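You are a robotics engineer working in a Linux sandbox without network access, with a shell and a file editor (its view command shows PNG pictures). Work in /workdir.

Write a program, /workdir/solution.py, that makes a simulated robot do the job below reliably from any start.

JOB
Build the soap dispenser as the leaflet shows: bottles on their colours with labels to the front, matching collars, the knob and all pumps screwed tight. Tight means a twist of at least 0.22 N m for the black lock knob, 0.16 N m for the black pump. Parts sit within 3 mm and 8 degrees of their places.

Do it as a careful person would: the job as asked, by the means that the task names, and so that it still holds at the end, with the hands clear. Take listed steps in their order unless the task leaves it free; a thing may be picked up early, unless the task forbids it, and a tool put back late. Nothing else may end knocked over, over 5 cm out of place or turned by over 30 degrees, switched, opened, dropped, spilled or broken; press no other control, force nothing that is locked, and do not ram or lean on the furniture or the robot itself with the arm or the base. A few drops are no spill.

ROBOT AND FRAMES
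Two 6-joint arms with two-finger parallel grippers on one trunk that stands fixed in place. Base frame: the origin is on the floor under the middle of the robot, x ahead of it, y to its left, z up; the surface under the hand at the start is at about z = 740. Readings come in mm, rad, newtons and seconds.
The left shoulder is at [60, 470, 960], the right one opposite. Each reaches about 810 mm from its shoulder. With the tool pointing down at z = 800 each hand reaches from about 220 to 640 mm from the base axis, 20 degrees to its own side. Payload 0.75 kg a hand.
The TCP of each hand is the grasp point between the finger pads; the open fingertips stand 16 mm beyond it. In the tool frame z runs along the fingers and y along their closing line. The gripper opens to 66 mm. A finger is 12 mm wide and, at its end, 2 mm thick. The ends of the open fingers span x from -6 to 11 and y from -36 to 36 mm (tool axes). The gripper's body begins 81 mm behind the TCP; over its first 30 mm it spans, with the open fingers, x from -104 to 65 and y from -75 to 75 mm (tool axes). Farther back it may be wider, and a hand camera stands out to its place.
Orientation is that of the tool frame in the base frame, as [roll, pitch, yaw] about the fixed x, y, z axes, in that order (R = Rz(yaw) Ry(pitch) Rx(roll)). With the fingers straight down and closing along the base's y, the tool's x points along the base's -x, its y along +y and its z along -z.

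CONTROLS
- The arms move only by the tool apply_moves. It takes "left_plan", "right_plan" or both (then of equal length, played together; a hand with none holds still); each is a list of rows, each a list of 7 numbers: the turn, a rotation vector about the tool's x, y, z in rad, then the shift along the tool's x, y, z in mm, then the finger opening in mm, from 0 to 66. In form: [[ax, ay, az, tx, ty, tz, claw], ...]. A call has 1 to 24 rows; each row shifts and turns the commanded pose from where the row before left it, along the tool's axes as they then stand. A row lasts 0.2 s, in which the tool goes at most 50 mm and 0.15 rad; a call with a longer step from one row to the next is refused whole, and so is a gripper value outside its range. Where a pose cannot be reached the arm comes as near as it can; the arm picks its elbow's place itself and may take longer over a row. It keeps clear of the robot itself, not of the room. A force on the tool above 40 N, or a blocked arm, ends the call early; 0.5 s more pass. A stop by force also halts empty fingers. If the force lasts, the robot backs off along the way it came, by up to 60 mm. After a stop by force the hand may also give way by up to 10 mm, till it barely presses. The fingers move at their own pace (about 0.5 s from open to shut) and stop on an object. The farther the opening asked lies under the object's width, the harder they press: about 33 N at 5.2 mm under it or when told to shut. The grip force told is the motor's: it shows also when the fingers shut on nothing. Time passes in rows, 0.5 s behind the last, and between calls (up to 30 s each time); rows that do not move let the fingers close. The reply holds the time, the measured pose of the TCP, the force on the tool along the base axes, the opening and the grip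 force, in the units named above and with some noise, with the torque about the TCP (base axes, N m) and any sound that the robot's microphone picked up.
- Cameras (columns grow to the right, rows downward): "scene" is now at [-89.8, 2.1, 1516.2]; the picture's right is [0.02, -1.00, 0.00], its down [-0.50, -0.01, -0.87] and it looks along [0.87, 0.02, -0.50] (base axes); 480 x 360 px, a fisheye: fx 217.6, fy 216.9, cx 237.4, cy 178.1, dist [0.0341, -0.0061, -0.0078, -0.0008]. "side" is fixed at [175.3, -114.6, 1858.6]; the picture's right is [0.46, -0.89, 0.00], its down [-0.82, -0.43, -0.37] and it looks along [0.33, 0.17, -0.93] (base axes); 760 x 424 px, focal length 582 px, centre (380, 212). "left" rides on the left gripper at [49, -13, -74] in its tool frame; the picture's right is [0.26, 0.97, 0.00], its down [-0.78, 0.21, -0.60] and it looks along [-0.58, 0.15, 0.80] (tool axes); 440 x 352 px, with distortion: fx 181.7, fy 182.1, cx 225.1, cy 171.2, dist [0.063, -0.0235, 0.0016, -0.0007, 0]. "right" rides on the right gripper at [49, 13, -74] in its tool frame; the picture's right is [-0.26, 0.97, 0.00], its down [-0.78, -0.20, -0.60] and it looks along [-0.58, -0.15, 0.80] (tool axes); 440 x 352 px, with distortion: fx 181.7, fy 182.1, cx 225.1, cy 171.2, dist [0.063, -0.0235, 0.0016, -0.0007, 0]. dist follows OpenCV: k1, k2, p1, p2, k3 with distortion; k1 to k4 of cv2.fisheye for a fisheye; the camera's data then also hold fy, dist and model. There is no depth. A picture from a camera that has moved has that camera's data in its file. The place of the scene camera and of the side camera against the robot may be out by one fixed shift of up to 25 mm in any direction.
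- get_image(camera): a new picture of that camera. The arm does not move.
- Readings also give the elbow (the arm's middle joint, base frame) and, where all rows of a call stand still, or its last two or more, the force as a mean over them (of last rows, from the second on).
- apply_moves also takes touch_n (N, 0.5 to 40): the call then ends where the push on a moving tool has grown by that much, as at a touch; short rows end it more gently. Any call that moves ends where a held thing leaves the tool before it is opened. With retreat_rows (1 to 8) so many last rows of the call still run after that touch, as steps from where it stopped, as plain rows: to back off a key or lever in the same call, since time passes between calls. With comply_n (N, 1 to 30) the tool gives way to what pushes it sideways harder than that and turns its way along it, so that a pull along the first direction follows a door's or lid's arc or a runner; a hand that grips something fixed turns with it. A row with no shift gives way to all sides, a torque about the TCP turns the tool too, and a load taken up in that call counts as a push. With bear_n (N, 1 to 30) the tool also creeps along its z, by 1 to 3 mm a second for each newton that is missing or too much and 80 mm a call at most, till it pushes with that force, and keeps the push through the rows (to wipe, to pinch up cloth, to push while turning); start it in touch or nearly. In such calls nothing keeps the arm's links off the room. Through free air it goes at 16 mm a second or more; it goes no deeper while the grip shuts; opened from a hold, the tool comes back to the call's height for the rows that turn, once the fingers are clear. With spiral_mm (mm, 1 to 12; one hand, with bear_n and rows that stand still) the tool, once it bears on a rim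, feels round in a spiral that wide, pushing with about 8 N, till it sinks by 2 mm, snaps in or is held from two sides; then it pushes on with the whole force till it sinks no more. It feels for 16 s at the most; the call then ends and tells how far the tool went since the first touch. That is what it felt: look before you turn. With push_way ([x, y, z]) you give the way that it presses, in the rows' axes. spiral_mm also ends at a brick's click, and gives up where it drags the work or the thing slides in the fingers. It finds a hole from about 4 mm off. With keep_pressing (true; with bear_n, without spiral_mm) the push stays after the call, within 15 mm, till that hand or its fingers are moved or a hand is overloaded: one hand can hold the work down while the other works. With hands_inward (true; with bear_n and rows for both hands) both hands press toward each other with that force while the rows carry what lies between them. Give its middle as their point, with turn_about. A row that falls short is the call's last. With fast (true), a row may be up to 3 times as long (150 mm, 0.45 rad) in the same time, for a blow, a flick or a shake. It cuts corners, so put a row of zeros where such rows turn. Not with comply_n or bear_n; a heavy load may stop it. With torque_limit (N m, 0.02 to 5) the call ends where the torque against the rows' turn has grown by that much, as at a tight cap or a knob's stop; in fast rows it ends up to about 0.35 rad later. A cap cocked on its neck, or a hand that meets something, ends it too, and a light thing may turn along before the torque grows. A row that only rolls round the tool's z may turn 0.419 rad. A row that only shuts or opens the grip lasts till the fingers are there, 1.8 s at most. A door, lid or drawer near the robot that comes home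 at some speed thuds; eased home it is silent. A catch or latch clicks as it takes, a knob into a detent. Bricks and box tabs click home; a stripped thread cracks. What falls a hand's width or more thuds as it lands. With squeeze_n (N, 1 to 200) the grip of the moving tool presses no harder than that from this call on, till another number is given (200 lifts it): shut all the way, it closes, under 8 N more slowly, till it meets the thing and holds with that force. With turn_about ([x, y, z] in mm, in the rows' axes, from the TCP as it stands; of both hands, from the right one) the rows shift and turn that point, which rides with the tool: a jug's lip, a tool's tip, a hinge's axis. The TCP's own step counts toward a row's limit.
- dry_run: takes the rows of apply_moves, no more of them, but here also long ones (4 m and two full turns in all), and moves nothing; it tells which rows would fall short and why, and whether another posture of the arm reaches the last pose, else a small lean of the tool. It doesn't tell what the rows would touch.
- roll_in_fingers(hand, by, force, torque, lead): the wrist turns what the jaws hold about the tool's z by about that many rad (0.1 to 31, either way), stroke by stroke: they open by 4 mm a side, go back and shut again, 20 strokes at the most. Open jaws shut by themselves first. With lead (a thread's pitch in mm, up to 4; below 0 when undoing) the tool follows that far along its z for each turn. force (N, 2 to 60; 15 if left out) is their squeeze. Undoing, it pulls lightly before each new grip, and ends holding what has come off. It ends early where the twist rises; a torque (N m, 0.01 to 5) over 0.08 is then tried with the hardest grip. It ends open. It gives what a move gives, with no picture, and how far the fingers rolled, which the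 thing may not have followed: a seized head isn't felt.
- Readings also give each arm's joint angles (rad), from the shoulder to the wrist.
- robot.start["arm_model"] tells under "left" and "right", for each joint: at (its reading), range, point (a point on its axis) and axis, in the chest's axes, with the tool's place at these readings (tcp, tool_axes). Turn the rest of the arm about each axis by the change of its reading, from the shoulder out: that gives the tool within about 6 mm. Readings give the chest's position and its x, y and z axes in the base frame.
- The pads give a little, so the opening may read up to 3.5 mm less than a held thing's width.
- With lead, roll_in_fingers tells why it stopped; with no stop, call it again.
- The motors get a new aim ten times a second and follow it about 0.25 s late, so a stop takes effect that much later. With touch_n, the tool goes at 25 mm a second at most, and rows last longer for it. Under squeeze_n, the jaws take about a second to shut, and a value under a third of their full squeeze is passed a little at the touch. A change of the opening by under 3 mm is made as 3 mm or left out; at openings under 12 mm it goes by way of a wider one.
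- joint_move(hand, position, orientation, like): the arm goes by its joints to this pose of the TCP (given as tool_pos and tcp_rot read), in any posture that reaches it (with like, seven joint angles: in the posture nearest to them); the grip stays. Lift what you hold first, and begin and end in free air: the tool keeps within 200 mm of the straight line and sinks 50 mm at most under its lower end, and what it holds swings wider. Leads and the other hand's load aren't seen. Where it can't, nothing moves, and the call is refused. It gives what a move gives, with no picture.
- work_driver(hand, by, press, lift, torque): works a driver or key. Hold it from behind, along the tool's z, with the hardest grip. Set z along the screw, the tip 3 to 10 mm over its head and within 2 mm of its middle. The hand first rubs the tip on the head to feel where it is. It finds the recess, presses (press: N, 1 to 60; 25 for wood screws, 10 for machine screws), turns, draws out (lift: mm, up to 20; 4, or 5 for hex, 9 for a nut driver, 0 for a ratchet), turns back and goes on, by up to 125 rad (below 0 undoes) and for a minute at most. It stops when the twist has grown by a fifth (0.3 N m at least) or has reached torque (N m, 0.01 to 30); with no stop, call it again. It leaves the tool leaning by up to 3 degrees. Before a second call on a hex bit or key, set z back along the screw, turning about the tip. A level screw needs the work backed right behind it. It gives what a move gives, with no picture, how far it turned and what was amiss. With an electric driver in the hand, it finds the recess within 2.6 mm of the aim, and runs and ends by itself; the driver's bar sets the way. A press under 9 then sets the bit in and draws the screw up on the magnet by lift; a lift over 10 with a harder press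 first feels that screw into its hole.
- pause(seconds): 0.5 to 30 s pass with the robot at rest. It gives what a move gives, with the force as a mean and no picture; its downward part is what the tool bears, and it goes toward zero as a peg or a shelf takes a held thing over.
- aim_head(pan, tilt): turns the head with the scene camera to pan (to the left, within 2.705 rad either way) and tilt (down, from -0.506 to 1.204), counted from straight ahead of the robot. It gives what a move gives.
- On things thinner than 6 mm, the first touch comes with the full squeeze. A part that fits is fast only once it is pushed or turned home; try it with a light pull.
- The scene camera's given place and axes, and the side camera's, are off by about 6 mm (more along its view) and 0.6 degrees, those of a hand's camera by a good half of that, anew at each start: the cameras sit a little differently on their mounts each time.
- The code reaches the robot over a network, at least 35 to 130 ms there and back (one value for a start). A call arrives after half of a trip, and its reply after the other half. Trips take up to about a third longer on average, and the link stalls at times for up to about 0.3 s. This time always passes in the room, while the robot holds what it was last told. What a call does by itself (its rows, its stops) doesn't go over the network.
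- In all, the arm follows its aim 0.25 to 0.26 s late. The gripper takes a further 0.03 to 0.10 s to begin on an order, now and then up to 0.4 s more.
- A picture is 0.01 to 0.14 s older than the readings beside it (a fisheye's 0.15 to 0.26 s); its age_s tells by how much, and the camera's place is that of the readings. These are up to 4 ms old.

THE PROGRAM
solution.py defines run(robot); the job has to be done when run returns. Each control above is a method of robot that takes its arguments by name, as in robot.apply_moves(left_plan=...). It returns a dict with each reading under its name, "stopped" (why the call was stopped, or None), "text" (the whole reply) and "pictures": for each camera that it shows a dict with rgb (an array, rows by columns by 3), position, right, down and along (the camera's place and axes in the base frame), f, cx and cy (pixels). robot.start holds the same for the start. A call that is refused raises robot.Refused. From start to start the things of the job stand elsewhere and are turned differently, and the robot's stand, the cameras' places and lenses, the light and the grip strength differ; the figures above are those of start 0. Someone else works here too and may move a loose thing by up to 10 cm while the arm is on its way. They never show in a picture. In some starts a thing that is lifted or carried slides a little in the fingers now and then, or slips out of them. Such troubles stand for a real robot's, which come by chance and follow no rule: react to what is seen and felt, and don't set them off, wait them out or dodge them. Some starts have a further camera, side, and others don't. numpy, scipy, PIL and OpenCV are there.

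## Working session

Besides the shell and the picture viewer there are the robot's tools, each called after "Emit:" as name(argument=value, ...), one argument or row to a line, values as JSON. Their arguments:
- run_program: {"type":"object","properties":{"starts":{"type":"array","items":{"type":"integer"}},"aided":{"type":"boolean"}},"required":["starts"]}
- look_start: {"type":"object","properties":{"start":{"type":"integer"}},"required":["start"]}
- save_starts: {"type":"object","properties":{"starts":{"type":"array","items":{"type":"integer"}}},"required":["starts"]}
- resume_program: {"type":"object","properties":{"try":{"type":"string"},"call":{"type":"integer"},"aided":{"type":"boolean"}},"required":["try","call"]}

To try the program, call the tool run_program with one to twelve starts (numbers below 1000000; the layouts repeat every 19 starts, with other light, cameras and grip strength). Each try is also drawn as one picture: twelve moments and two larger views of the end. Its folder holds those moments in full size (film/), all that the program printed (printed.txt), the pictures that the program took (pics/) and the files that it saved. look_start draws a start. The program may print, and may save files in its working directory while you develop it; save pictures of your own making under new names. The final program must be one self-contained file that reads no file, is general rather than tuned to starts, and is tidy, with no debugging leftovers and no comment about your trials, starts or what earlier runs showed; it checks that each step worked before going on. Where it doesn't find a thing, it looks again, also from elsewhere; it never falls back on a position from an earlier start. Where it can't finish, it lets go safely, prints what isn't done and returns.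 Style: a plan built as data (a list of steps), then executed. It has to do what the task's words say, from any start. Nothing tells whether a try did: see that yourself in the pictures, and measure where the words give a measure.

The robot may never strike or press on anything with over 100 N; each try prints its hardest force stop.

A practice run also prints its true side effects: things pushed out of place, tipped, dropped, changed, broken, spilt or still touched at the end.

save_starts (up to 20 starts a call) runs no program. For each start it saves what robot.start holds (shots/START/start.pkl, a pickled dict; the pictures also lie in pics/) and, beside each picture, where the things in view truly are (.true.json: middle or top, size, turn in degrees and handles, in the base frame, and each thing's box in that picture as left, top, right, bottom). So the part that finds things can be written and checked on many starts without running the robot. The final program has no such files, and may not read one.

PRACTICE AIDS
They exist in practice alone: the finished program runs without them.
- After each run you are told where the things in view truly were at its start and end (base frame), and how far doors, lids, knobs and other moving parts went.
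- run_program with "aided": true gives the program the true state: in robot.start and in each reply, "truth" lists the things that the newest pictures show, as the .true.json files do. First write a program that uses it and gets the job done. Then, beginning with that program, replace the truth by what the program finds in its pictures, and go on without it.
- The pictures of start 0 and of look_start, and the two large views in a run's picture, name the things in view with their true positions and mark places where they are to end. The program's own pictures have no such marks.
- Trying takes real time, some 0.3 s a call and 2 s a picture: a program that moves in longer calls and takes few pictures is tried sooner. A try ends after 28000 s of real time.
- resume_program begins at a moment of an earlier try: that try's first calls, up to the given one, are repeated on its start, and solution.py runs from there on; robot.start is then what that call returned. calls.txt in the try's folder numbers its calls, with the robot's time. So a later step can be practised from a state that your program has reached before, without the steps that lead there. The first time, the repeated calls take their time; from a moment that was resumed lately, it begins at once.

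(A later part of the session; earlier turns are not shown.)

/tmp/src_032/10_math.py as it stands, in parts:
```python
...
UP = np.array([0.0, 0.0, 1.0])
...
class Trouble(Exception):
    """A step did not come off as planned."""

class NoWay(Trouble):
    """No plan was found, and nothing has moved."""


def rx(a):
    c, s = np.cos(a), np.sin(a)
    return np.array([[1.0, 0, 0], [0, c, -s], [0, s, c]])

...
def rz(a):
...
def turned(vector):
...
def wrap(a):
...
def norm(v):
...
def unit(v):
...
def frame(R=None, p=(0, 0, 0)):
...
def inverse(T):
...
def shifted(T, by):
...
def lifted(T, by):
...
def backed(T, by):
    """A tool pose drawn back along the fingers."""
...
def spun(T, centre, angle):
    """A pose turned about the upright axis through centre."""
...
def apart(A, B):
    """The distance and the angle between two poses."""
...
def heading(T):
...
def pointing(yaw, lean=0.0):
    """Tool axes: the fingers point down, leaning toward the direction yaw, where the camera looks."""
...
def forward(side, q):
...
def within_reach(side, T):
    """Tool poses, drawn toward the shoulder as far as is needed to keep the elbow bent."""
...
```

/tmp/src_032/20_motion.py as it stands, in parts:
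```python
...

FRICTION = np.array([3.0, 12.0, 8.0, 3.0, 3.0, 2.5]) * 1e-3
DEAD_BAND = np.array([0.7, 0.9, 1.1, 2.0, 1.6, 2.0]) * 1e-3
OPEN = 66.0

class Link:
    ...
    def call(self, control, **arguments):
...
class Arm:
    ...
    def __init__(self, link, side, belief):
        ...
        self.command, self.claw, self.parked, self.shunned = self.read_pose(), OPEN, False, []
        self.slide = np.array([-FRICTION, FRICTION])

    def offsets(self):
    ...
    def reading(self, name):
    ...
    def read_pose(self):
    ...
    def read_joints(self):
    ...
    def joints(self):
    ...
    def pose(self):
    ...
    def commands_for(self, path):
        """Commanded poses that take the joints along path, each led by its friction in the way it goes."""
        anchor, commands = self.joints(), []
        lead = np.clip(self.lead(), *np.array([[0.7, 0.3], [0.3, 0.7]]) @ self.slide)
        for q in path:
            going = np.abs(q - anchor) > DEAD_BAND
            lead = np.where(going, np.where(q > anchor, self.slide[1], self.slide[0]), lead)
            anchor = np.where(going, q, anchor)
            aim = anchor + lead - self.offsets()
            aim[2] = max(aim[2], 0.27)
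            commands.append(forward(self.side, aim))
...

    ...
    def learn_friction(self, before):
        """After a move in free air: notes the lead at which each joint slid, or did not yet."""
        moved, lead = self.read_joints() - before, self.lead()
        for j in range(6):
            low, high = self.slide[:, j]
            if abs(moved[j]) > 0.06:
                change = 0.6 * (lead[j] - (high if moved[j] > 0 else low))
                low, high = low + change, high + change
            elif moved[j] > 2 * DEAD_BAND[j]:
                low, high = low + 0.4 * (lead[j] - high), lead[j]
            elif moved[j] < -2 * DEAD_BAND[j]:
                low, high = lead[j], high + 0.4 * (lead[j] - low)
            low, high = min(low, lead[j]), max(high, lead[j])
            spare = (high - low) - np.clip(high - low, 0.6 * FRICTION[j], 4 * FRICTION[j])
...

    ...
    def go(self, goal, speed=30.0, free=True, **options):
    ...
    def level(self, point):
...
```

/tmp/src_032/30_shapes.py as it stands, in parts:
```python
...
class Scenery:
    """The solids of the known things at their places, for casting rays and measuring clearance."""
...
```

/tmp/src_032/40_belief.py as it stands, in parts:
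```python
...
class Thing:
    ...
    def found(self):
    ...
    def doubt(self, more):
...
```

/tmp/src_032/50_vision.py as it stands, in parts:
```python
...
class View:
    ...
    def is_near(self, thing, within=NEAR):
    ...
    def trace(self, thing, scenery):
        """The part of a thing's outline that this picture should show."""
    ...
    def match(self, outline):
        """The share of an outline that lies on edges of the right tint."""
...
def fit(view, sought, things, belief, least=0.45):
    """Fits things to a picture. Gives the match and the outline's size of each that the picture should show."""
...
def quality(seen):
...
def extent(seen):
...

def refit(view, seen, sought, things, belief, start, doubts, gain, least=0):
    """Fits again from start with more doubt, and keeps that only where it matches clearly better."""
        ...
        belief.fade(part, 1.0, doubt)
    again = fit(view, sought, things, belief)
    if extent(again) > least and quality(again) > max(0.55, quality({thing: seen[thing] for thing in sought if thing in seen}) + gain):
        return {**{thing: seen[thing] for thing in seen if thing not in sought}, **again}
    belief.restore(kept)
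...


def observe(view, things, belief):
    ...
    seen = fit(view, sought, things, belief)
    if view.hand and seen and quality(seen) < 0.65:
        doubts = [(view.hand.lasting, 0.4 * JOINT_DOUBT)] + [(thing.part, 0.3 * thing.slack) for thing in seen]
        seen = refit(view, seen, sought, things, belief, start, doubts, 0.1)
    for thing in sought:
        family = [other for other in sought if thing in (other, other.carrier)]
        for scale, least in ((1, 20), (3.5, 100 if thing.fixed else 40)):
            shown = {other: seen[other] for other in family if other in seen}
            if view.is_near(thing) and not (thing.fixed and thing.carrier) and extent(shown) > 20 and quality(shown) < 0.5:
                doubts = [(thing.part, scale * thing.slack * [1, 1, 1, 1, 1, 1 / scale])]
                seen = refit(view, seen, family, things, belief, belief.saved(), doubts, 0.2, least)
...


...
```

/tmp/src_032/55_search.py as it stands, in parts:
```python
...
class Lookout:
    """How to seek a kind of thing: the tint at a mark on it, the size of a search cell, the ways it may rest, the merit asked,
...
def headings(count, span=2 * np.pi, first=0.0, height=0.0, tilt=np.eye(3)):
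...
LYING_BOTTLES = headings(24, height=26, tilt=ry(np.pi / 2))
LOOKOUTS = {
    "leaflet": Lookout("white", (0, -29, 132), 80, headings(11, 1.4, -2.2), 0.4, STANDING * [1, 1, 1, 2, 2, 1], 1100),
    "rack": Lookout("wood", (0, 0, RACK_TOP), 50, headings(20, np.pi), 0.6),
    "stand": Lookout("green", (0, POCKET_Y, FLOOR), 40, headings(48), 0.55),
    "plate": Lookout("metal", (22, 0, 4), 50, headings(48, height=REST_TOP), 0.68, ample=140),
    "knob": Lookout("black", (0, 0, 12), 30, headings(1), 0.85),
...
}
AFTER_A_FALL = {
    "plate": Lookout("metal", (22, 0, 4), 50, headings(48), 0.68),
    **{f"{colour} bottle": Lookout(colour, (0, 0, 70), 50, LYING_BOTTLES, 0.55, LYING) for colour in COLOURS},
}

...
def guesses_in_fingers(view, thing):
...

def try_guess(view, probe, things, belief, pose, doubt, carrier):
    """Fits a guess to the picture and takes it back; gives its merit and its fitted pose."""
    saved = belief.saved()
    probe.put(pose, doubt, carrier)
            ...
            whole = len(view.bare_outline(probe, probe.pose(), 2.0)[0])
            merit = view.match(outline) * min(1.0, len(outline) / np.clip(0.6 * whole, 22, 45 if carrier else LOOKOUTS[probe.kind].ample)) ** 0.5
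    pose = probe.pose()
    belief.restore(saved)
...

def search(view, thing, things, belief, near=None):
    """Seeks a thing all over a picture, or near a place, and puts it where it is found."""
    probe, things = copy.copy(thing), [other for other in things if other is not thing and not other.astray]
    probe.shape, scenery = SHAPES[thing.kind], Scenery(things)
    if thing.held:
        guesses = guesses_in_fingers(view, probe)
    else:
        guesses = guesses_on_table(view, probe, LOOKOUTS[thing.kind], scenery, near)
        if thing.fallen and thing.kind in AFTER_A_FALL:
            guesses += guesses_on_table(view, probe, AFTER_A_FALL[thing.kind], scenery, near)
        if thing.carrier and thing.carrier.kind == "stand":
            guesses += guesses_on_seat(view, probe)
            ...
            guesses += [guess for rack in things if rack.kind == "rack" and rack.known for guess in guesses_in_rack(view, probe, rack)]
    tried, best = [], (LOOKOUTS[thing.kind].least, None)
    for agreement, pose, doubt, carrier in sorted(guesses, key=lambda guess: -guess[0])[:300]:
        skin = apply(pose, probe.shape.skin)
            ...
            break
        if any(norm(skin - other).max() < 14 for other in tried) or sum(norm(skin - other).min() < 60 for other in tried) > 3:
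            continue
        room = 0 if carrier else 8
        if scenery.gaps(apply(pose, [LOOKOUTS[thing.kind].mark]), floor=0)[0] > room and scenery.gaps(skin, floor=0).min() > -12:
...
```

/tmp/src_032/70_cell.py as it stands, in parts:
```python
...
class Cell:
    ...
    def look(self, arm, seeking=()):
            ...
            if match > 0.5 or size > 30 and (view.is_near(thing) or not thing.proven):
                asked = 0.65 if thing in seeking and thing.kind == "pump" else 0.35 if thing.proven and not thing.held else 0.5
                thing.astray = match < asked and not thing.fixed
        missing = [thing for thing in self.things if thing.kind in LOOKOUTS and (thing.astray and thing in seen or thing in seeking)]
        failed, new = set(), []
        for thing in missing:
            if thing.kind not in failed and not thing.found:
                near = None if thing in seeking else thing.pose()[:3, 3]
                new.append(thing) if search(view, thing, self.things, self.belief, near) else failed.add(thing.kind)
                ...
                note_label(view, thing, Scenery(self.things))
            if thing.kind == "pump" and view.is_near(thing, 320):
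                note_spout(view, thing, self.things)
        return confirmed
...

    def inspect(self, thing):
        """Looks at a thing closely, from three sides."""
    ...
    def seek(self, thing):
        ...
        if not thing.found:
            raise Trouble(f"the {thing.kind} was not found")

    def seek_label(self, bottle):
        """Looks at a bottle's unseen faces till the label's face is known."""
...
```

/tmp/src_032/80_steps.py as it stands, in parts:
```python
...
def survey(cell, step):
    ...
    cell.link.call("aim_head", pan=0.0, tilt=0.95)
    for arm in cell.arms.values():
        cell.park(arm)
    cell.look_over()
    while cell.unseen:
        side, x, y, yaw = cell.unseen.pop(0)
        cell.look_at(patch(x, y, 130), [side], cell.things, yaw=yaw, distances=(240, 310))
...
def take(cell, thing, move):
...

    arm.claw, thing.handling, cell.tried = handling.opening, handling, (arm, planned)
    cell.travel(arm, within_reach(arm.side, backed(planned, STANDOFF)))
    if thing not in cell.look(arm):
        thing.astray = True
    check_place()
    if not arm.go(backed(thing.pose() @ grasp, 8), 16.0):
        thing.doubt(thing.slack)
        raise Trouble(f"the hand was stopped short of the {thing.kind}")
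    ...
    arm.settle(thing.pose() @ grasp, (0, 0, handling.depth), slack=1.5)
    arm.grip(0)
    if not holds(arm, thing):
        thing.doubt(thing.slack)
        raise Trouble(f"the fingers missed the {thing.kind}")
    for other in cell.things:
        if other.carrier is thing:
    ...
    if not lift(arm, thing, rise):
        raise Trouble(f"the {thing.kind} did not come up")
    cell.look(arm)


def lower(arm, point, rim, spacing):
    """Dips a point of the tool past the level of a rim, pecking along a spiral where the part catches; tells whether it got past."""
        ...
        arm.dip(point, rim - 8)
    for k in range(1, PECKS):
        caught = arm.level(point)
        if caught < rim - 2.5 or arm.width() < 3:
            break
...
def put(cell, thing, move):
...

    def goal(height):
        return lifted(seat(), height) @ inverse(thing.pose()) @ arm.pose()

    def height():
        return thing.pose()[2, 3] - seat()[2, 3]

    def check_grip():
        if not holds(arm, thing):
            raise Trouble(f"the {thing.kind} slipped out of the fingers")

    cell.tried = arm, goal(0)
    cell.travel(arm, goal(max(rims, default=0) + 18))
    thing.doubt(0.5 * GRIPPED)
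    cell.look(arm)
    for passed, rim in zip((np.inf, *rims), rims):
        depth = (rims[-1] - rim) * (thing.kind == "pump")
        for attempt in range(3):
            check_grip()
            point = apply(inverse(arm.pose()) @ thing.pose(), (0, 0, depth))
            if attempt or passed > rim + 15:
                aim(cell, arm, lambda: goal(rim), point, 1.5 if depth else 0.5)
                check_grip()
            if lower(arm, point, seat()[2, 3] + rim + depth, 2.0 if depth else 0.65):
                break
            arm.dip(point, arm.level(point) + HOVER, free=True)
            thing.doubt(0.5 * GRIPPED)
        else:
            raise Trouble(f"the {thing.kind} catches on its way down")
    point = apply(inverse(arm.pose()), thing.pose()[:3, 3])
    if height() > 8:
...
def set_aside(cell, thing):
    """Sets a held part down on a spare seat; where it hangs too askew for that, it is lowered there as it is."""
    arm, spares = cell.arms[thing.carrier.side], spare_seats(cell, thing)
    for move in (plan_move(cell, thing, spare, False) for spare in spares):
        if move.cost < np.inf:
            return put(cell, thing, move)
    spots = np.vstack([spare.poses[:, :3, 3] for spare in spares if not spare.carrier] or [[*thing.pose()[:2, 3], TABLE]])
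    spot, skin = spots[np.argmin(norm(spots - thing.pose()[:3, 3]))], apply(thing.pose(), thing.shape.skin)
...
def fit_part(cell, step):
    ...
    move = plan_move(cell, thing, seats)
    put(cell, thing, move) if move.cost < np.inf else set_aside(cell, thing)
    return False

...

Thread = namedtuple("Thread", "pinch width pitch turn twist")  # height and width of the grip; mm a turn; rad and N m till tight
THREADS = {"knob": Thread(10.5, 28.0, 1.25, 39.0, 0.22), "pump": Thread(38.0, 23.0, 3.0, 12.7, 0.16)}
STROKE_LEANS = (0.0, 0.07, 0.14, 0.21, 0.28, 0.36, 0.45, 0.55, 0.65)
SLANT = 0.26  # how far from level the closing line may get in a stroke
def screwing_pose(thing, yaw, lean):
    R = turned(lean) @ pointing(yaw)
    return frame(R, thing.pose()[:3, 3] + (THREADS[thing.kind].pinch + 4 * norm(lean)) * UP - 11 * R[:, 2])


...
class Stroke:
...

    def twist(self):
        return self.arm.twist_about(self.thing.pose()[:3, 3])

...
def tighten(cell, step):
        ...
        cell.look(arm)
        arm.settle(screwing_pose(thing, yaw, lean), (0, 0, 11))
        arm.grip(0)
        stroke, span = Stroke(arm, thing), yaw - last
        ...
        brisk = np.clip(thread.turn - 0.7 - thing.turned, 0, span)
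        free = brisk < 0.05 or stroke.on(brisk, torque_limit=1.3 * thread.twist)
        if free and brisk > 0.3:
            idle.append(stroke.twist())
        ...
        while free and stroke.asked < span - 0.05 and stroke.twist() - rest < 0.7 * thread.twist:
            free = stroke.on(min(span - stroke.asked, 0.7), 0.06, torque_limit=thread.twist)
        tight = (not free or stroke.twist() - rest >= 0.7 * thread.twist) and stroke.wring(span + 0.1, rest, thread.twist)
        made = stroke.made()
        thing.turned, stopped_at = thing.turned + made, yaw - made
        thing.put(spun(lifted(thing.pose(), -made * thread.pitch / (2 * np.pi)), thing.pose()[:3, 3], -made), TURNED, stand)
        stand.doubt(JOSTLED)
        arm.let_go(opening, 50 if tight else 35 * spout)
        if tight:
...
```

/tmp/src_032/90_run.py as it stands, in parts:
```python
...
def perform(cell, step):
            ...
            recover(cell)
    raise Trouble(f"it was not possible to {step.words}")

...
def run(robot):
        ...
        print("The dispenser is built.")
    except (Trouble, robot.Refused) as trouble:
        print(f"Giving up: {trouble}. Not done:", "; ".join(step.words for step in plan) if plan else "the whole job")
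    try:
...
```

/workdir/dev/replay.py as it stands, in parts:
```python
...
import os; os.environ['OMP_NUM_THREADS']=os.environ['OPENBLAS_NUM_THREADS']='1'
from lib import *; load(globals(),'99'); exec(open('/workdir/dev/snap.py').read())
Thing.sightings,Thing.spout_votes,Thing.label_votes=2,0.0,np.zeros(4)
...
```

```bash
cd /workdir/dev; cat ed.py; cat > /tmp/e1.py <<'E'
import sys; sys.path.insert(0,'/workdir/dev')
from ed import sub
sub('10_math.py',
('''class NoWay(Trouble):
    """No plan was found, and nothing has moved."""
''','''class NoWay(Trouble):
    """No plan was found, and nothing has moved."""


class Impasse(Exception):
    """The job cannot go on."""
'''))
sub('20_motion.py',
('''FRICTION = np.array([3.0, 12.0, 8.0, 3.0, 3.0, 2.5]) * 1e-3
''','''FRICTION = np.array([3.0, 12.0, 8.0, 3.0, 3.0, 2.5]) * 1e-3
SAG = np.array([0.0, -10.0, -6.0, 0.0, 0.0, 0.0]) * 1e-3
'''),
('''        self.slide = np.array([-FRICTION, FRICTION])
''','''        self.slide, self.ways = SAG + [-FRICTION, FRICTION], np.zeros(6)

    def take_command(self):
        """Commands the pose that is read, so that the commanded pose is known from then on."""
        with contextlib.suppress(self.link.robot.Refused):
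            self.command = self.read_pose()
            self.link.call("joint_move", hand=self.side, position=self.reading("tool_pos"), orientation=self.reading("tcp_rot"),
                           like=self.reading("joint angles"))
'''),
('''        anchor, commands = self.joints(), []
        lead = np.clip(self.lead(), *np.array([[0.7, 0.3], [0.3, 0.7]]) @ self.slide)
        for q in path:
            going = np.abs(q - anchor) > DEAD_BAND
            lead = np.where(going, np.where(q > anchor, self.slide[1], self.slide[0]), lead)
            anchor = np.where(going, q, anchor)
            aim = anchor + lead - self.offsets()
''','''        anchor, commands, self.ways = self.joints(), [], np.zeros(6)
        at_rest = np.clip(self.lead(), *np.array([[0.7, 0.3], [0.3, 0.7]]) @ self.slide)
        for q in path:
            going = np.abs(q - anchor) > DEAD_BAND
            self.ways, anchor = np.where(going, np.sign(q - anchor), self.ways), np.where(going, q, anchor)
            aim = anchor + np.select([self.ways < 0, self.ways > 0], self.slide, at_rest) - self.offsets()
'''),
('''        moved, lead = self.read_joints() - before, self.lead()
        for j in range(6):
            low, high = self.slide[:, j]
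            if abs(moved[j]) > 0.06:
                change = 0.6 * (lead[j] - (high if moved[j] > 0 else low))
                low, high = low + change, high + change
            elif moved[j] > 2 * DEAD_BAND[j]:
                low, high = low + 0.4 * (lead[j] - high), lead[j]
            elif moved[j] < -2 * DEAD_BAND[j]:
                low, high = lead[j], high + 0.4 * (lead[j] - low)
''','''        slid, bound = (self.read_joints() - before) * self.ways, 2.5 * FRICTION + 0.01
        lead = np.clip(self.lead(), SAG - bound, SAG + bound)
        for j in range(6):
            low, high = self.slide[:, j]
            if slid[j] > 0.06:
                change = 0.6 * (lead[j] - (high if self.ways[j] > 0 else low))
                low, high = low + change, high + change
            elif slid[j] > 2 * DEAD_BAND[j] and self.ways[j] > 0:
                low, high = low + 0.4 * (lead[j] - high), lead[j]
            elif slid[j] > 2 * DEAD_BAND[j]:
                low, high = lead[j], high + 0.4 * (lead[j] - low)
'''))
sub('50_vision.py',
('''    again = fit(view, sought, things, belief)
    if extent(again) > least and quality(again) > max(0.55, quality({thing: seen[thing] for thing in sought if thing in seen}) + gain):
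''','''    again, before = fit(view, sought, things, belief), among(seen, sought)
    if extent(again) > max(least, 0.5 * extent(before)) and quality(again) > max(0.55, quality(before) + gain):
'''),
('''def refit(view''','''def among(seen, things):
    return {thing: seen[thing] for thing in things if thing in seen}


def refit(view'''),
('''    if view.hand and seen and quality(seen) < 0.65:
''','''    families = {thing: [other for other in sought if thing in (other, other.carrier)] for thing in sought}
    standing = [among(seen, family) for thing, family in families.items() if not thing.carrier]
    if view.hand and quality(seen) < 0.65 and sum(extent(shown) > 20 and quality(shown) < 0.6 for shown in standing) > 1:
'''),
('''    for thing in sought:
        family = [other for other in sought if thing in (other, other.carrier)]
        for scale, least in ((1, 20), (3.5, 100 if thing.fixed else 40)):
            shown = {other: seen[other] for other in family if other in seen}
            if view.is_near(thing) and not (thing.fixed and thing.carrier) and extent(shown) > 20 and quality(shown) < 0.5:
''','''    for thing, family in families.items():
        for scale, least in ((1, 20), (3.5, 100 if thing.fixed else 40)):
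            shown = among(seen, family)
            if view.is_near(thing) and not (thing.fixed and thing.carrier) and extent(shown) > 20 and quality(shown) < 0.5:
'''))
E
python3 /tmp/e1.py; python3 replay.py 032_start93:1737 032_start76:223
```

```text
def sub(p,*pairs):
    p='/workdir/src/'+p if '/' not in p else p
    s=open(p).read()
    for a,b in pairs:
        assert s.count(a)==1,(p,a,s.count(a)); s=s.replace(a,b)
    open(p,'w').write(s)
032_start93 1737 0.8s pump 0.79/62 (-2,-1,1|-0 t91:90)  rack 0.85/229 (-2,0,1|-0)  pump 0.85/115 (-2,0,0|0)
032_start76 223 0.8s orbo 1.00/21 (2,5,0|0)  grbo 0.50/38 (2,5,0|-0)  blbo 0.00/15 (2,5,0|0)  stan 0.79/62 (3,5,-0|0)  ^plat 0.64/29 (-5,-1,-4|2 t49:11)  blco 0.83/17 (-1,3,1|0)
```

```bash
cd /workdir/dev; python3 show.py 032_start76 3 3 plat 62 | sed -n 14,62p | cut -c1-150; cat > t29.py <<'E'
from replay import *
g=globals(); 
import replay
G=replay.__dict__
for name in ('fit','search','try_guess'):
    def mk(f,name):
        def w(*a,**k):
            r=f(*a,**k); print(name,{t.kind[:6]:(round(m,2),n) for t,(m,n) in r.items()} if isinstance(r,dict) else r[0] if isinstance(r,tuple) else r); return r
        return w
    G[name]=mk(G[name],name)
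cell,k=relook('032_start76',223,before=True)
save([k['before'],shot(cell,k['view'])])
E
python3 t29.py
```

```text
#172 t292  plan plate left h0 cost 0.7 lean 0.40
#174 t294 look l take 0.3s plat 0.69/256 (1,4,-1|0)
#176 t297 look l take 0.3s plat 0.68/130 (1,4,-1|0)
#178 t299 settle [2] True off 0.7 9mrad z -0.9 q3 1.45
#179 t300 grip [1] 0 -> 31.2 F(-1,3,0) grip 32.8
#181 t302 look l take 0.2s ^plat 0.95/93 (1,3,-1|0)
#181 t302  plan plate left h0 cost 0.1 lean 0.40
#182 t304 >> put>travel stopped in row 4 (left hand): the held thing left the tool; the commanded pose is now the measured one
#182 t304  TROUBLE the left arm was stopped on its way
#184 t306 grip [1] 24.0 -> 23.9 F(1,-1,-1) grip 0.1
#187 t309 look l seek 10.9s plat! 0.04/231 (78,8,-9|-5 t0:11)
#190 t327 look l seek 10.4s plat! 0.10/182 (78,8,-9|-5 t0:11)
#193 t344 look l seek 10.7s plat! 0.05/215 (78,8,-9|-5 t0:11)
#195 t357 look l seek 11.2s plat! 0.04/229 (78,8,-9|-5 t0:11)
#197 t370 look l seek 10.6s plat! 0.03/168 (78,8,-9|-5 t0:11)
#199 t384 look l seek 9.9s NEW plat rack 0.93/100  plat 0.82/255 (1,3,5|0 t0:11)
#201 t395 look l seek 0.3s plat 0.83/261 (1,3,5|0 t0:11)
#201 t395  plan plate left h0 cost 8.2 lean 0.20 via [359. 5.]
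#203 t400 look l take 1.0s plat 0.45/258 (1,3,5|0 t0:11)
#203 t400  TROUBLE the plate is not as it was seen
#205 t402 grip [1] 52 -> 51.9 F(-5,9,0) grip 0.0
#208 t408 look l seek 0.3s NEW plat rack 0.94/125  plat 0.84/259 (1,3,5|0 t0:11)
#210 t412 look l seek 0.3s plat 0.59/260 (1,3,5|0 t0:11)
#210 t412  plan plate left h0 cost 8.4 lean 0.00 via [359. 5.]
#212 t416 look l take 1.1s plat 0.69/233 (-2,3,5|1 t0:11)
#214 t420 look l take 1.2s plat 0.49/156 (-2,3,5|0 t0:11)
#220 t426 settle [6] False off 1.4 10mrad z -0.6 q3 1.35
#221 t426 grip [1] 0 -> 31.4 F(2,-5,2) grip 32.6
#223 t428 look l take 1.1s ^plat 0.64/29 (-5,-1,-4|2 t49:11)
#223 t428  plan plate left h0 cost 0.1 lean 0.85
#225 t433 look l put 1.0s ^plat 0.42/9 (-0,1,-5|0 t1:59)
#228 t436 settle [3] True off 1.1 13mrad z 2.2 q3 1.35
#229 t436 look l put>aim 0.8s ^plat 0.38/10 (-1,2,-6|0 t1:59)
#230 t438 settle [1] True off 0.2 17mrad z 5.4 q3 1.35
#231 t439 dip True (1.0,0.3,5.9) asked 2.5 Fz 0.4
#232 t439 dip True (0.2,0.4,0.8) asked 2.5 Fz 0.6
#233 t441 dip False (-0.5,2.0,-8.9) asked -8.0 Fz -0.3
#233 t441 lower [3] True (-0.5,2.0,-8.9) F(-5,7,-0) w 31.4
#234 t442 dip False (0.4,1.0,-6.2) asked -8.0 Fz 0.8
#234 t442 lower [1] True (0.4,1.0,-6.2) F(-2,3,1) w 31.4
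#237 t444 look l put 1.3s ^plat 0.49/10 (1,2,-6|0 t1:61)
#239 t447 grip [1] 52 -> 52.4 F(-1,-0,-1) grip 0.0
#241 t449 look l put>confirm 4.2s plat! 0.28/187 (3,2,-4|0 t0:60)
#243 t455 look l put>confirm 4.5s plat! 0.22/185 (2,2,-4|0 t0:60)
#245 t463 look l put>confirm 6.5s plat! 0.33/197 (3,2,-4|-0 t0:60)
#247 t473 look l put>confirm 4.2s plat! 0.42/213 (2,3,-4|-0 t0:60)
#247 t473  TROUBLE the plate is not where it should be
#249 t479 grip [1] 66.0 -> 65.9 F(-2,4,-2) grip 0.0
#252 t482 look l seek 11.1s plat! 0.20/166 (2,3,-4|-0 t0:60)
fit {'orange': (np.float64(1.0), 21), 'green ': (np.float64(0.5), 38), 'blue b': (np.float64(0.0), 15), 'stand': (np.float64(0.79), 62), 'plate': (np.float64(0.47), 113), 'blue c': (np.float64(0.83), 17)}
fit {'plate': (np.float64(0.53), 115)}
fit {'plate': (np.float64(0.52), 98)}
try_guess 0.3679156773614014
try_guess 0.28036336640205994
try_guess 0.6854099474594826
try_guess 0.57405137809966
search True
fit {'plate': (np.float64(0.64), 29)}
032_start76 223 1.1s orbo 1.00/21 (2,5,0|0)  grbo 0.50/38 (2,5,0|-0)  blbo 0.00/15 (2,5,0|0)  stan 0.79/62 (3,5,-0|0)  ^plat 0.64/29 (-5,-1,-4|2 t49:11)  blco 0.83/17 (-1,3,1|0)
```

View /tmp/v.png

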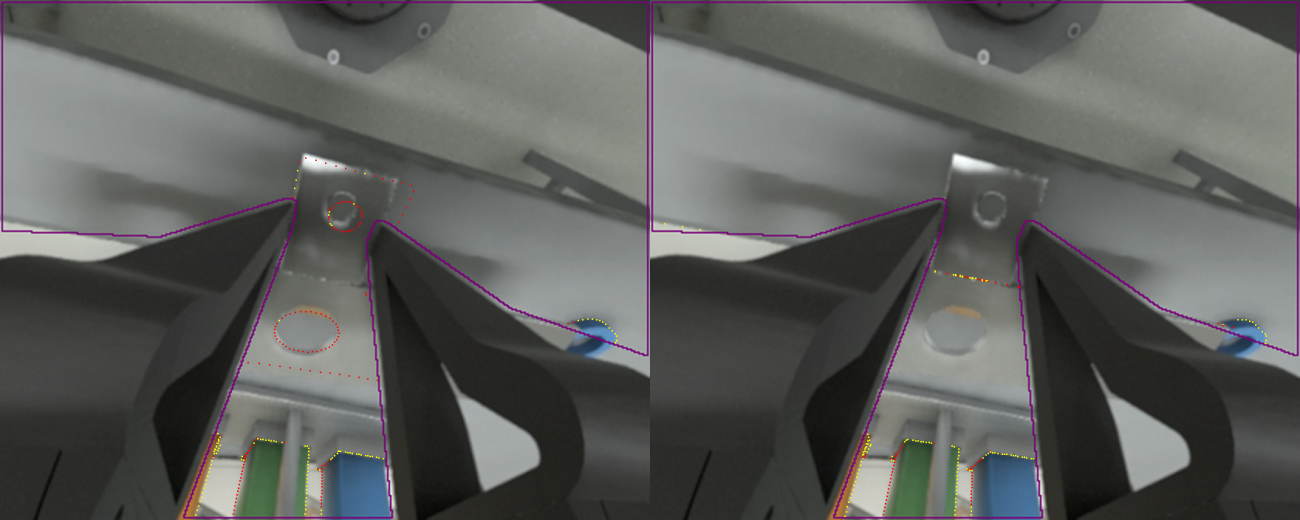

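```bash
cd /workdir/dev; cat > /tmp/e2.py <<'E'
import sys; sys.path.insert(0,'/workdir/dev')
from ed import sub
sub('55_search.py',
('''AFTER_A_FALL = {
    "plate": Lookout("metal", (22, 0, 4), 50, headings(48), 0.68),
    **{f"{colour} bottle": Lookout(colour, (0, 0, 70), 50, LYING_BOTTLES, 0.55, LYING) for colour in COLOURS},
}''','''AFTER_A_FALL = {
    "plate": [Lookout("metal", (22, 0, 4), 50, headings(48, height=REST_TOP / 2), 0.68, LYING * [1, 1, 1, 1, 1, 2.5])],
    **{kind: [LOOKOUTS[kind], Lookout(colour, (0, 0, 70), 50, LYING_BOTTLES, 0.55, LYING)] for kind, colour in zip(BOTTLES, COLOURS)},
}'''),
('''def try_guess(view, probe, things, belief, pose, doubt, carrier):
    """Fits a guess to the picture and takes it back; gives its merit and its fitted pose."""
''','''def try_guess(view, probe, things, belief, fewest, pose, doubt, carrier):
    """Fits a guess to the picture and takes it back; gives its merit, which is less for a scanty outline, and its fitted pose."""
'''),
('''            merit = view.match(outline) * min(1.0, len(outline) / np.clip(0.6 * whole, 22, 45 if carrier else LOOKOUTS[probe.kind].ample)) ** 0.5
''','''            ample = max(fewest, min(0.6 * whole, 45 if carrier else LOOKOUTS[probe.kind].ample))
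            merit = view.match(outline) * min(1.0, len(outline) / ample) ** 0.5
'''),
('''    probe.shape, scenery = SHAPES[thing.kind], Scenery(things)
    if thing.held:
        guesses = guesses_in_fingers(view, probe)
    else:
        guesses = guesses_on_table(view, probe, LOOKOUTS[thing.kind], scenery, near)
        if thing.fallen and thing.kind in AFTER_A_FALL:
            guesses += guesses_on_table(view, probe, AFTER_A_FALL[thing.kind], scenery, near)
''','''    probe.shape, scenery, fewest, least = SHAPES[thing.kind], Scenery(things), 22, LOOKOUTS[thing.kind].least
    if thing.held:
        guesses = guesses_in_fingers(view, probe)
        fewest, least = max(22, 0.7 * len(view.trace(probe, Scenery([*things, probe])))), min(least, 0.58)
    else:
        lookouts = thing.fallen and AFTER_A_FALL.get(thing.kind) or [LOOKOUTS[thing.kind]]
        guesses = [guess for lookout in lookouts for guess in guesses_on_table(view, probe, lookout, scenery, near)]
'''),
('''    tried, best = [], (LOOKOUTS[thing.kind].least, None)
''','''    tried, best = [], (least, None)
'''),
('''        if any(norm(skin - other).max() < 14 for other in tried) or sum(norm(skin - other).min() < 60 for other in tried) > 3:
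            continue
''','''        neighbours = sum(norm(skin - other).min() < 60 for other in tried)
        if any(norm(skin - other).max() < (14 if not thing.held else 7) for other in tried) or neighbours > 3 and not thing.held:
            continue
'''),
('''try_guess(view, probe, things, belief, pose, doubt, carrier)
            if''','''try_guess(view, probe, things, belief, fewest, pose, doubt, carrier)
            if'''))
E
python3 /tmp/e2.py; python3 t29.py;  python3 replay.py 032_start76:187 032_start76:190 032_start76:199  032_start76:208
```

```text
fit {'orange': (np.float64(1.0), 21), 'green ': (np.float64(0.5), 38), 'blue b': (np.float64(0.0), 15), 'stand': (np.float64(0.79), 62), 'plate': (np.float64(0.47), 113), 'blue c': (np.float64(0.83), 17)}
fit {'plate': (np.float64(0.53), 115)}
fit {'plate': (np.float64(0.52), 98)}
try_guess 0.2762823270456554
try_guess 0.25497158759938593
try_guess 0.09924265285108855
try_guess 0.55858194284079
try_guess 0.57405137809966
try_guess 0.5972524221478162
try_guess 0.014505489587544306
try_guess 0.3852378364631134
try_guess 0.5260240321201153
try_guess 0.17199738396901015
search True
fit {'plate': (np.float64(0.61), 115)}
032_start76 223 1.2s orbo 1.00/21 (2,5,0|0)  grbo 0.50/38 (2,5,0|-0)  blbo 0.00/15 (2,5,0|0)  stan 0.79/62 (3,5,-0|0)  ^plat 0.61/115 (0,4,-1|1 t10:11)  blco 0.83/17 (-1,3,1|0)
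032_start76 187 6.5s rack 0.90/133  orbo 0.71/70 (2,5,0|-1)  grbo 0.92/66 (3,4,0|1)  blbo 0.57/56 (2,5,0|-0)  stan 0.72/65 (4,5,-0|0)  plat 0.92/195 (2,3,-1|0 t11:11)  orco 0.70/23 (-1,5,1|0)  blco 0.84/58 (-1,3,1|-0)  pump 0.48/63 (6,0,-3|-0 t95:90)  pump 0.86/32 (6,5,1|0 t91:90)  pump 0.00/27 (5,5,0|-2)  knob 0.97/26 (4,3,-0|-0)
032_start76 190 6.0s orbo 0.51/47 (2,5,0|0)  grbo 0.81/107 (2,4,0|0)  blbo 0.85/72 (1,4,0|0)  stan 0.72/44 (3,6,-0|0)  plat 0.75/200 (1,-1,-4|1 t8:11)  pump 0.80/23 (6,1,-3|-0 t95:90)  pump 0.55/11 (6,5,1|0 t91:90)  knob 1.00/17 (4,3,-0|-0)
032_start76 199 5.3s rack 0.93/100  orbo 0.98/21 (2,5,0|-0)  blbo 1.00/25 (2,4,0|-0)  stan 1.00/21 (3,5,-0|0)  plat 0.96/256 (1,2,1|1 t13:11)  orco 0.87/62 (-1,5,1|-0)  blco 0.83/78 (-1,3,1|-0)  pump 0.76/68 (4,5,-4|-0 t91:90)  pump 1.00/8 (6,4,1|0 t91:90)  pump 0.00/14 (5,5,0|-2)  knob 1.00/22 (4,3,-0|0)
032_start76 208 0.3s rack 0.94/125  orbo 0.91/50 (2,5,1|0)  blbo 1.00/41 (2,5,0|-0)  stan 0.78/31 (3,5,-0|0)  plat 0.84/259 (1,3,5|0 t0:11)  orco 0.86/76 (-1,5,1|0)  blco 0.87/77 (-1,3,1|-0)  pump 0.81/67 (4,5,-4|-0 t91:90)  pump 0.76/19 (7,4,1|0 t91:90)  pump 0.00/20 (5,5,0|-2)  knob 1.00/22 (4,3,-0|0)
```

View /tmp/v.png

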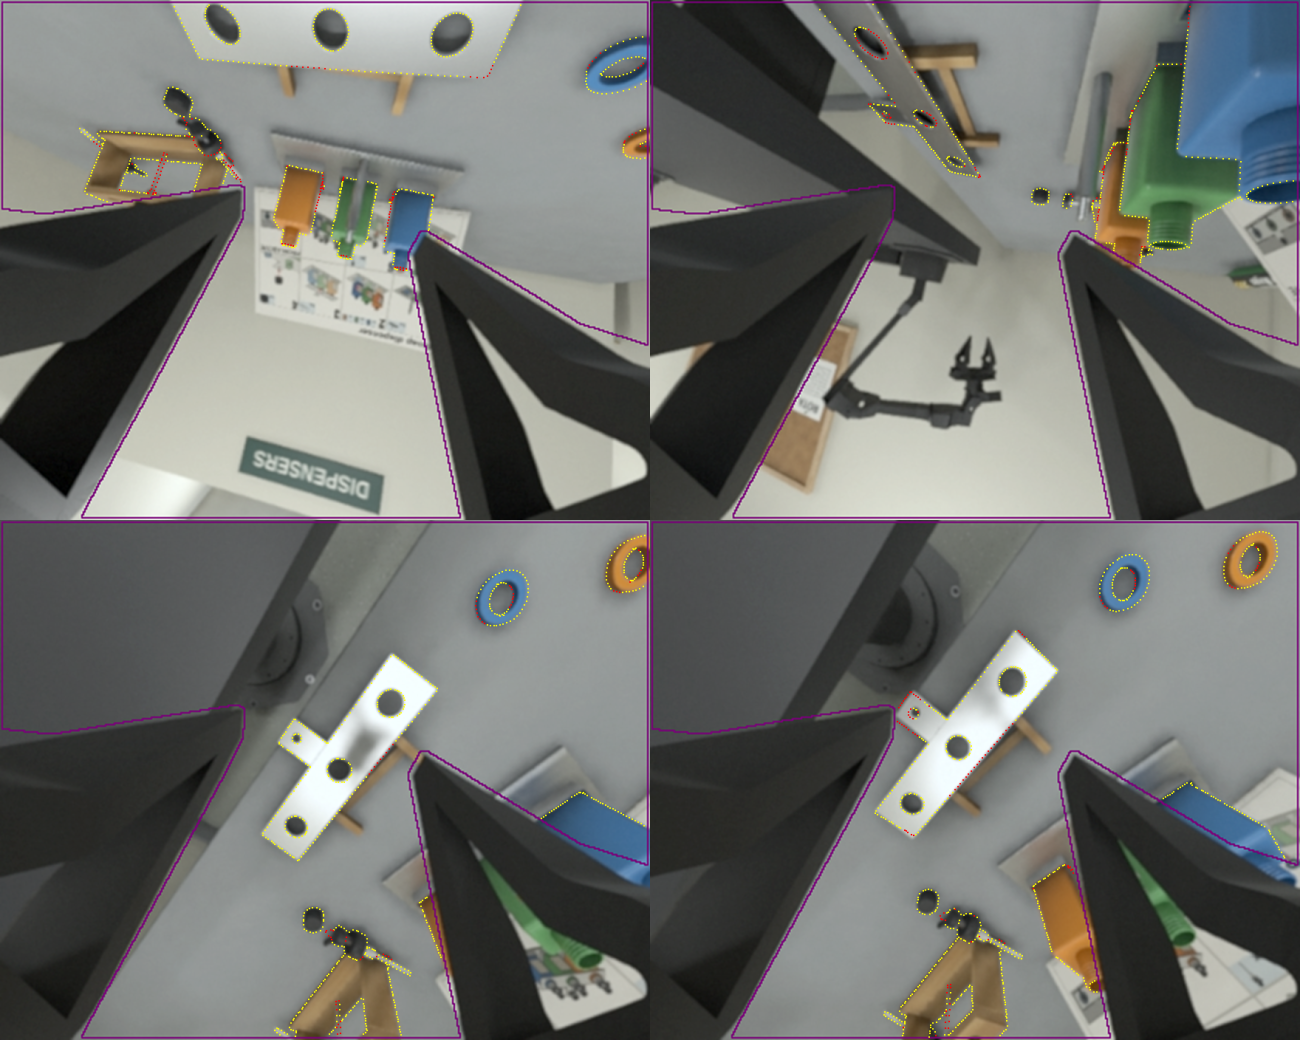

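```bash
cd /workdir/dev; cat > /tmp/e3.py <<'E'
import sys; sys.path.insert(0,'/workdir/dev')
from ed import sub
sub('55_search.py',
('''def search(view, thing, things, belief, near=None):
    """Seeks a thing all over a picture, or near a place, and puts it where it is found."""
''','''def search(view, thing, things, belief, near=None, so_far=0.0):
    """Seeks a thing all over a picture, or near a place, and puts it where it matches well, and better than so far."""
'''),
('''    tried, best = [], (least, None)
''','''    tried, best = [], (max(least, so_far + 0.1), None)
'''))
sub('70_cell.py',
('''0.35 if thing.proven and not thing.held else 0.5
''','''0.35 if thing.proven or thing.held else 0.5
'''),
('''        failed, new = set(), []
        for thing in missing:
            if thing.kind not in failed and not thing.found:
''','''        failed, new = set(), [thing for thing, (match, size) in seen.items()
                              if thing.held and match < 0.65 and size > 30 and search(view, thing, self.things, self.belief, so_far=match)]
        for thing in missing:
            if thing.kind not in failed and not thing.found and not thing.held:
'''),
('''            if thing.kind == "pump" and view.is_near(thing, 320):
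''','''            if thing.kind == "pump" and not thing.held and view.is_near(thing, 320):
'''),
('''            raise Trouble(f"the {thing.kind} was not found")

    def seek_label''','''            raise Impasse(f"the {thing.kind} was not found")

    def seek_label'''),
('''    def inspect(self, thing):''','''    def look_from_behind(self, arm):
        """Draws a leaning hand back till its camera takes in what lies below it, looks, and returns."""
        tool = arm.pose()
        behind = shifted(tool, 30 * UP - 100 * unit(tool[:3, 2] * [1, 1, 0]))
        if strain(arm, behind) < np.inf:
            self.move(arm, behind)
            self.look(arm)
            self.move(arm, tool)

    def inspect(self, thing):'''))
sub('80_steps.py',
('''    for arm in cell.arms.values():
        cell.park(arm)
    cell.look_over()
''','''    for arm in cell.arms.values():
        arm.take_command()
        cell.park(arm)
    cell.look_over()
'''),
('''    arm.claw, thing.handling, cell.tried = handling.opening, handling, (arm, planned)
    cell.travel(arm, within_reach(arm.side, backed(planned, STANDOFF)))
''','''    def short_of_it(distance):
        """A leaning hand keeps a little above its line, as it may sag."""
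        return lifted(backed(thing.pose() @ grasp, distance), 7 * norm(planned[:2, 2]))

    arm.claw, thing.handling, cell.tried = handling.opening, handling, (arm, planned)
    cell.travel(arm, within_reach(arm.side, short_of_it(STANDOFF)))
'''),
('''    if not arm.go(backed(thing.pose() @ grasp, 8), 16.0):
''','''    if not arm.go(short_of_it(8), 16.0):
'''),
('''    arm.grip(0)
    if not holds(arm, thing):
''','''    arm.grip(0)
    if thing.carrier:
        thing.carrier.doubt(JOSTLED)
    if not holds(arm, thing):
'''),
('''        raise Trouble(f"the {thing.kind} did not come up")
    cell.look(arm)
''','''        raise Trouble(f"the {thing.kind} did not come up")
    cell.look(arm)
    if thing.astray:
        raise Trouble(f"the {thing.kind} is not seen in the fingers")
'''),
('''    for k in range(1, PECKS):
        caught = arm.level(point)
''','''    caught = np.inf
    for k in range(1, PECKS):
        caught = min(caught, arm.level(point))
'''),
('''    def goal(height):
        return lifted(seat(), height) @ inverse(thing.pose()) @ arm.pose()

    def height():
        return thing.pose()[2, 3] - seat()[2, 3]

    def check_grip():
        if not holds(arm, thing):
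            raise Trouble(f"the {thing.kind} slipped out of the fingers")

    cell.tried = arm, goal(0)
    cell.travel(arm, goal(max(rims, default=0) + 18))
    thing.doubt(0.5 * GRIPPED)
    cell.look(arm)
    for passed, rim in zip((np.inf, *rims), rims):
        depth = (rims[-1] - rim) * (thing.kind == "pump")
        for attempt in range(3):
            check_grip()
            point''','''    def height():
        return thing.pose()[2, 3] - seat()[2, 3]

    def check_grip():
        if not holds(arm, thing):
            raise Trouble(f"the {thing.kind} slipped out of the fingers")

    def goal(above):
        """The tool's pose that has the part above its seat, as long as the part hangs about as planned."""
        tool = lifted(seat(), above) @ inverse(thing.pose()) @ arm.pose()
        check_grip()
        if thing.astray or apart(tool, seat() @ move.grasp)[1] > 0.25 or strain(arm, tool) == np.inf:
            raise Trouble(f"the {thing.kind} has shifted in the fingers")
        return tool

    cell.tried = arm, goal(0)
    cell.travel(arm, lifted(goal(0), max(rims, default=0) + 18))
    thing.doubt(0.5 * GRIPPED)
    shown = cell.look(arm)
    if carrier and not any(carrier in (other, other.carrier) for other in shown):
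        cell.look_from_behind(arm)
    for passed, rim in zip((np.inf, *rims), rims):
        depth = (rims[-1] - rim) * (thing.kind == "pump")
        for attempt in range(3):
            check_grip()
            point'''),
('''    """Sets a held part down on a spare seat; where it hangs too askew for that, it is lowered there as it is."""
''','''    """Sets a held part down on a spare seat; where it hangs too askew for that, or is not seen, it is lowered there as it is."""
'''),
('''        if move.cost < np.inf:
            return put(cell, thing, move)
''','''        if move.cost < np.inf and not thing.astray:
            return put(cell, thing, move)
'''),
('''    put(cell, thing, move) if move.cost < np.inf else set_aside(cell, thing)
''','''    put(cell, thing, move) if move.cost < np.inf and not thing.astray else set_aside(cell, thing)
'''),
('''Thread = namedtuple("Thread", "pinch width pitch turn twist")  # height and width of the grip; mm a turn; rad and N m till tight
THREADS = {"knob": Thread(10.5, 28.0, 1.25, 39.0, 0.22), "pump": Thread(38.0, 23.0, 3.0, 12.7, 0.16)}
''','''# The grip's height on the part, its depth beyond the TCP and its width; mm a turn; rad and N m till the part is tight.
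Thread = namedtuple("Thread", "pinch depth width pitch turn twist")
THREADS = {"knob": Thread(10.5, 11.0, 28.0, 1.25, 39.0, 0.22), "pump": Thread(38.0, 7.0, 23.0, 3.0, 12.7, 0.16)}
'''),
('''    R = turned(lean) @ pointing(yaw)
    return frame(R, thing.pose()[:3, 3] + (THREADS[thing.kind].pinch + 4 * norm(lean)) * UP - 11 * R[:, 2])
''','''    R, thread = turned(lean) @ pointing(yaw), THREADS[thing.kind]
    return frame(R, thing.pose()[:3, 3] + (thread.pinch + 4 * norm(lean)) * UP - thread.depth * R[:, 2])
'''),
('''    def twist(self):
''','''    def turn(self):
        """How far the part has turned: as far as the closing line, seen from above."""
        first, last = (heading(tool @ frame(rz(np.pi / 2))) for tool in (forward(self.arm.side, self.joints), self.arm.pose()))
        return self.made() + wrap(first - last - self.made())

    def twist(self):
'''),
('''yaw, lean), (0, 0, 11))
''','''yaw, lean), (0, 0, thread.depth))
'''),
('''torque_limit=1.3 * thread.twist)
''','''torque_limit=1.3 * thread.twist + 0.7 * norm(lean))
'''),
('''0.06, torque_limit=thread.twist)
''','''0.06, torque_limit=thread.twist + 0.2 * norm(lean))
'''),
('''        made = stroke.made()
        thing.turned, stopped_at = thing.turned + made, yaw - made
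        thing.put(spun(lifted(thing.pose(), -made * thread.pitch / (2 * np.pi)), thing.pose()[:3, 3], -made), TURNED, stand)
''','''        turn = stroke.turn()
        thing.turned, stopped_at = thing.turned + turn, yaw - stroke.made()
        thing.put(spun(lifted(thing.pose(), -turn * thread.pitch / (2 * np.pi)), thing.pose()[:3, 3], -turn), TURNED, stand)
'''),
('''50 if tight else 35 * spout)''','''50 if tight else 38 * spout)'''))
sub('90_run.py',
('''    raise Trouble(f"it was not possible to {step.words}")''','''    raise Impasse(f"it was not possible to {step.words}")'''),
('''    except (Trouble, robot.Refused) as trouble:
        print(f"Giving up''','''    except (Impasse, Trouble, robot.Refused) as trouble:
        print(f"Giving up'''))
E
python3 /tmp/e3.py; cat fake.py; cat allfake.sh
```

```text
# kinematic check of planning and step logic on the true layouts, without physics or pictures
import os; os.environ['OMP_NUM_THREADS']=os.environ['OPENBLAS_NUM_THREADS']='1'
from lib import *; load(globals(),'99')
from layouts import layout
NAMES={'dispenser stand':'stand','orange shampoo bottle':'orange bottle','green conditioner bottle':'green bottle','blue shower gel bottle':'blue bottle','lock plate':'plate','black lock knob':'knob','black pump':'pump','oak plate rest':'rest','oak pump rack':'rack'}
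def true_pose(t):
    k=NAMES.get(t['name'],t['name']); R=rz(np.radians(t['yaw'])); c=np.array(t['centre'],float)
    off={'plate':[0,21.5,2],'pump':[0,-9,-25]}.get(k,[0,0,t['size'][2]/2])
    return k,frame(R,c-R@off)
class Fake:
    class Refused(Exception): pass
    def __init__(s,n):
        s.start=pickle.load(open(f'/workdir/shots/{n}/start.pkl','rb')); s.r=dict(s.start); s.t=0; s.calls=0; s.pics=0; s.cell=None; s.plan=0; s.room=9
    def aim_head(s,**k): return s.r
    def apply_moves(s,left_plan=None,right_plan=None,**o):
        side='left' if left_plan else 'right'; rows=left_plan or right_plan; r=s.r=dict(s.r); a=s.cell.arms[side]; T=a.command.copy()
        assert len(rows)<=24; told=False
        for row in rows:
            roll=norm(np.array(row[3:6]))<1e-9 and norm(np.array(row[:2]))<1e-9
            assert norm(np.array(row[3:6]))<=50 and norm(np.array(row[:3]))<=(0.419 if roll else 0.15),row
            T=T@nudge(np.array(row[:6])); q=joints_for(side,T); room=np.minimum(q-JOINT_LOW,JOINT_HIGH-q)
            if room.min()<-0.02 and not told:
                told=True; import traceback; print('    LIMIT',side,q,[f.name for f in traceback.extract_stack()[4:-3]])
        s.t+=0.2*len(rows)+0.6; s.calls+=1
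        r[side+'_tool_pos']=T[:3,3]; r[side+'_tcp_rot']=Rotation.from_matrix(T[:3,:3]).as_euler('xyz'); r['text']=''; r['stopped']=None
        r[side+'_grip_width']=rows[-1][6] or s.width; r[side+'_wrist_force']=[0,0,0]
        r[side+'_moment']=[0,0,0]
        return r
def world(n):
    out=[]
    for name,ts in layout(n).items():
        for t in ts:
            k,T=true_pose(t)
            if k in SHAPES: out.append((k,T,t))
    return out
WORLD=pickle.load(open('/workdir/dev/worlds.pkl','rb')) if os.path.exists('/workdir/dev/worlds.pkl') else {}
def one(n,verbose=True):
    rb=Fake(n); cell=Cell(rb); rb.cell=cell; cell.belief.state[:]=0
    for a in cell.arms.values(): a.slide*=0
    Arm.learn_friction=lambda s,b:None
    for k,T,inrack in sorted(WORLD[n],key=lambda e:e[0]!='rack'):
        t=next(t for t in cell.things if t.kind==k and not t.known); t.put(T,STANDING,cell.thing('rack') if inrack else None)
        t.sightings=2
        if k in LABELLED: t.shape=LABELLED[k]
    def look(arm,seeking=()): rb.pics+=1; rb.t+=0.15; return cell.things
    cell.look=look; cell.look_over=lambda:None
    g=globals(); log=[]
    def pm(cell,thing,seats,*a):
        t=time.time(); m=PM(cell,thing,seats,*a)
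        if m.cost==np.inf or len(a)==2 and a[1]: log.append(f"({m.cost:.1f})"); return m
        rb.width=m.handling.width
        if not isinstance(thing.carrier,Calibration):
            lean=np.arccos(-m.grasp[2,2])*np.sign(-m.grasp[2,0])
            log.append(f"{thing.kind[:2]}{thing.kind.split()[-1][:2] if ' ' in thing.kind else ''}:{m.arm.side[0].upper()}{m.cost:.1f}/{lean:.1f}{'h'+str(CARRYING[thing.kind].index(m.handling)) if m.handling is not CARRYING[thing.kind][0] else ''}{('*R' if m.seats.carrier else '*') if m.seats is not seats else ''}")
        rb.plan=max(getattr(rb,'plan',0),time.time()-t)
        return m
    def ps(cell,thing,opening):
        o=PS(cell,thing,opening); log.append(f"[{o[0].side[0].upper()} lean {norm(o[1]):.2f} span {o[3]-o[2]:.1f}]"); rb.width=THREADS[thing.kind].width
        Stroke.twist=lambda s:max(0,thing.turned+s.made()-THREADS[thing.kind].turn)*2
        return o
    g['plan_move'],g['plan_strokes'],g['Cell']=pm,ps,lambda robot:cell
    try: run(rb)
    finally: g['plan_move'],g['plan_strokes'],g['Cell']=PM,PS,CELL
    print(n,' '.join(log),f'| t {rb.t:.0f} calls {rb.calls} pics {rb.pics} plan {rb.plan:.1f}s',flush=True)
PM,PS,CELL=plan_move,plan_strokes,Cell
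if __name__=='__main__':
    for n in eval(sys.argv[1]): one(n)
cd /workdir/dev; timeout 400 python3 fake.py "${1:-list(range(19))}[::2]" > /tmp/a.txt 2>&1 & timeout 400 python3 fake.py "${1:-list(range(19))}[1::2]" > /tmp/b.txt 2>&1; wait; cat /tmp/a.txt /tmp/b.txt | grep -a -v "is built" | uniq -c | sed 's/Not done.*//; s/^ *1 //' | cut -c1-420
```

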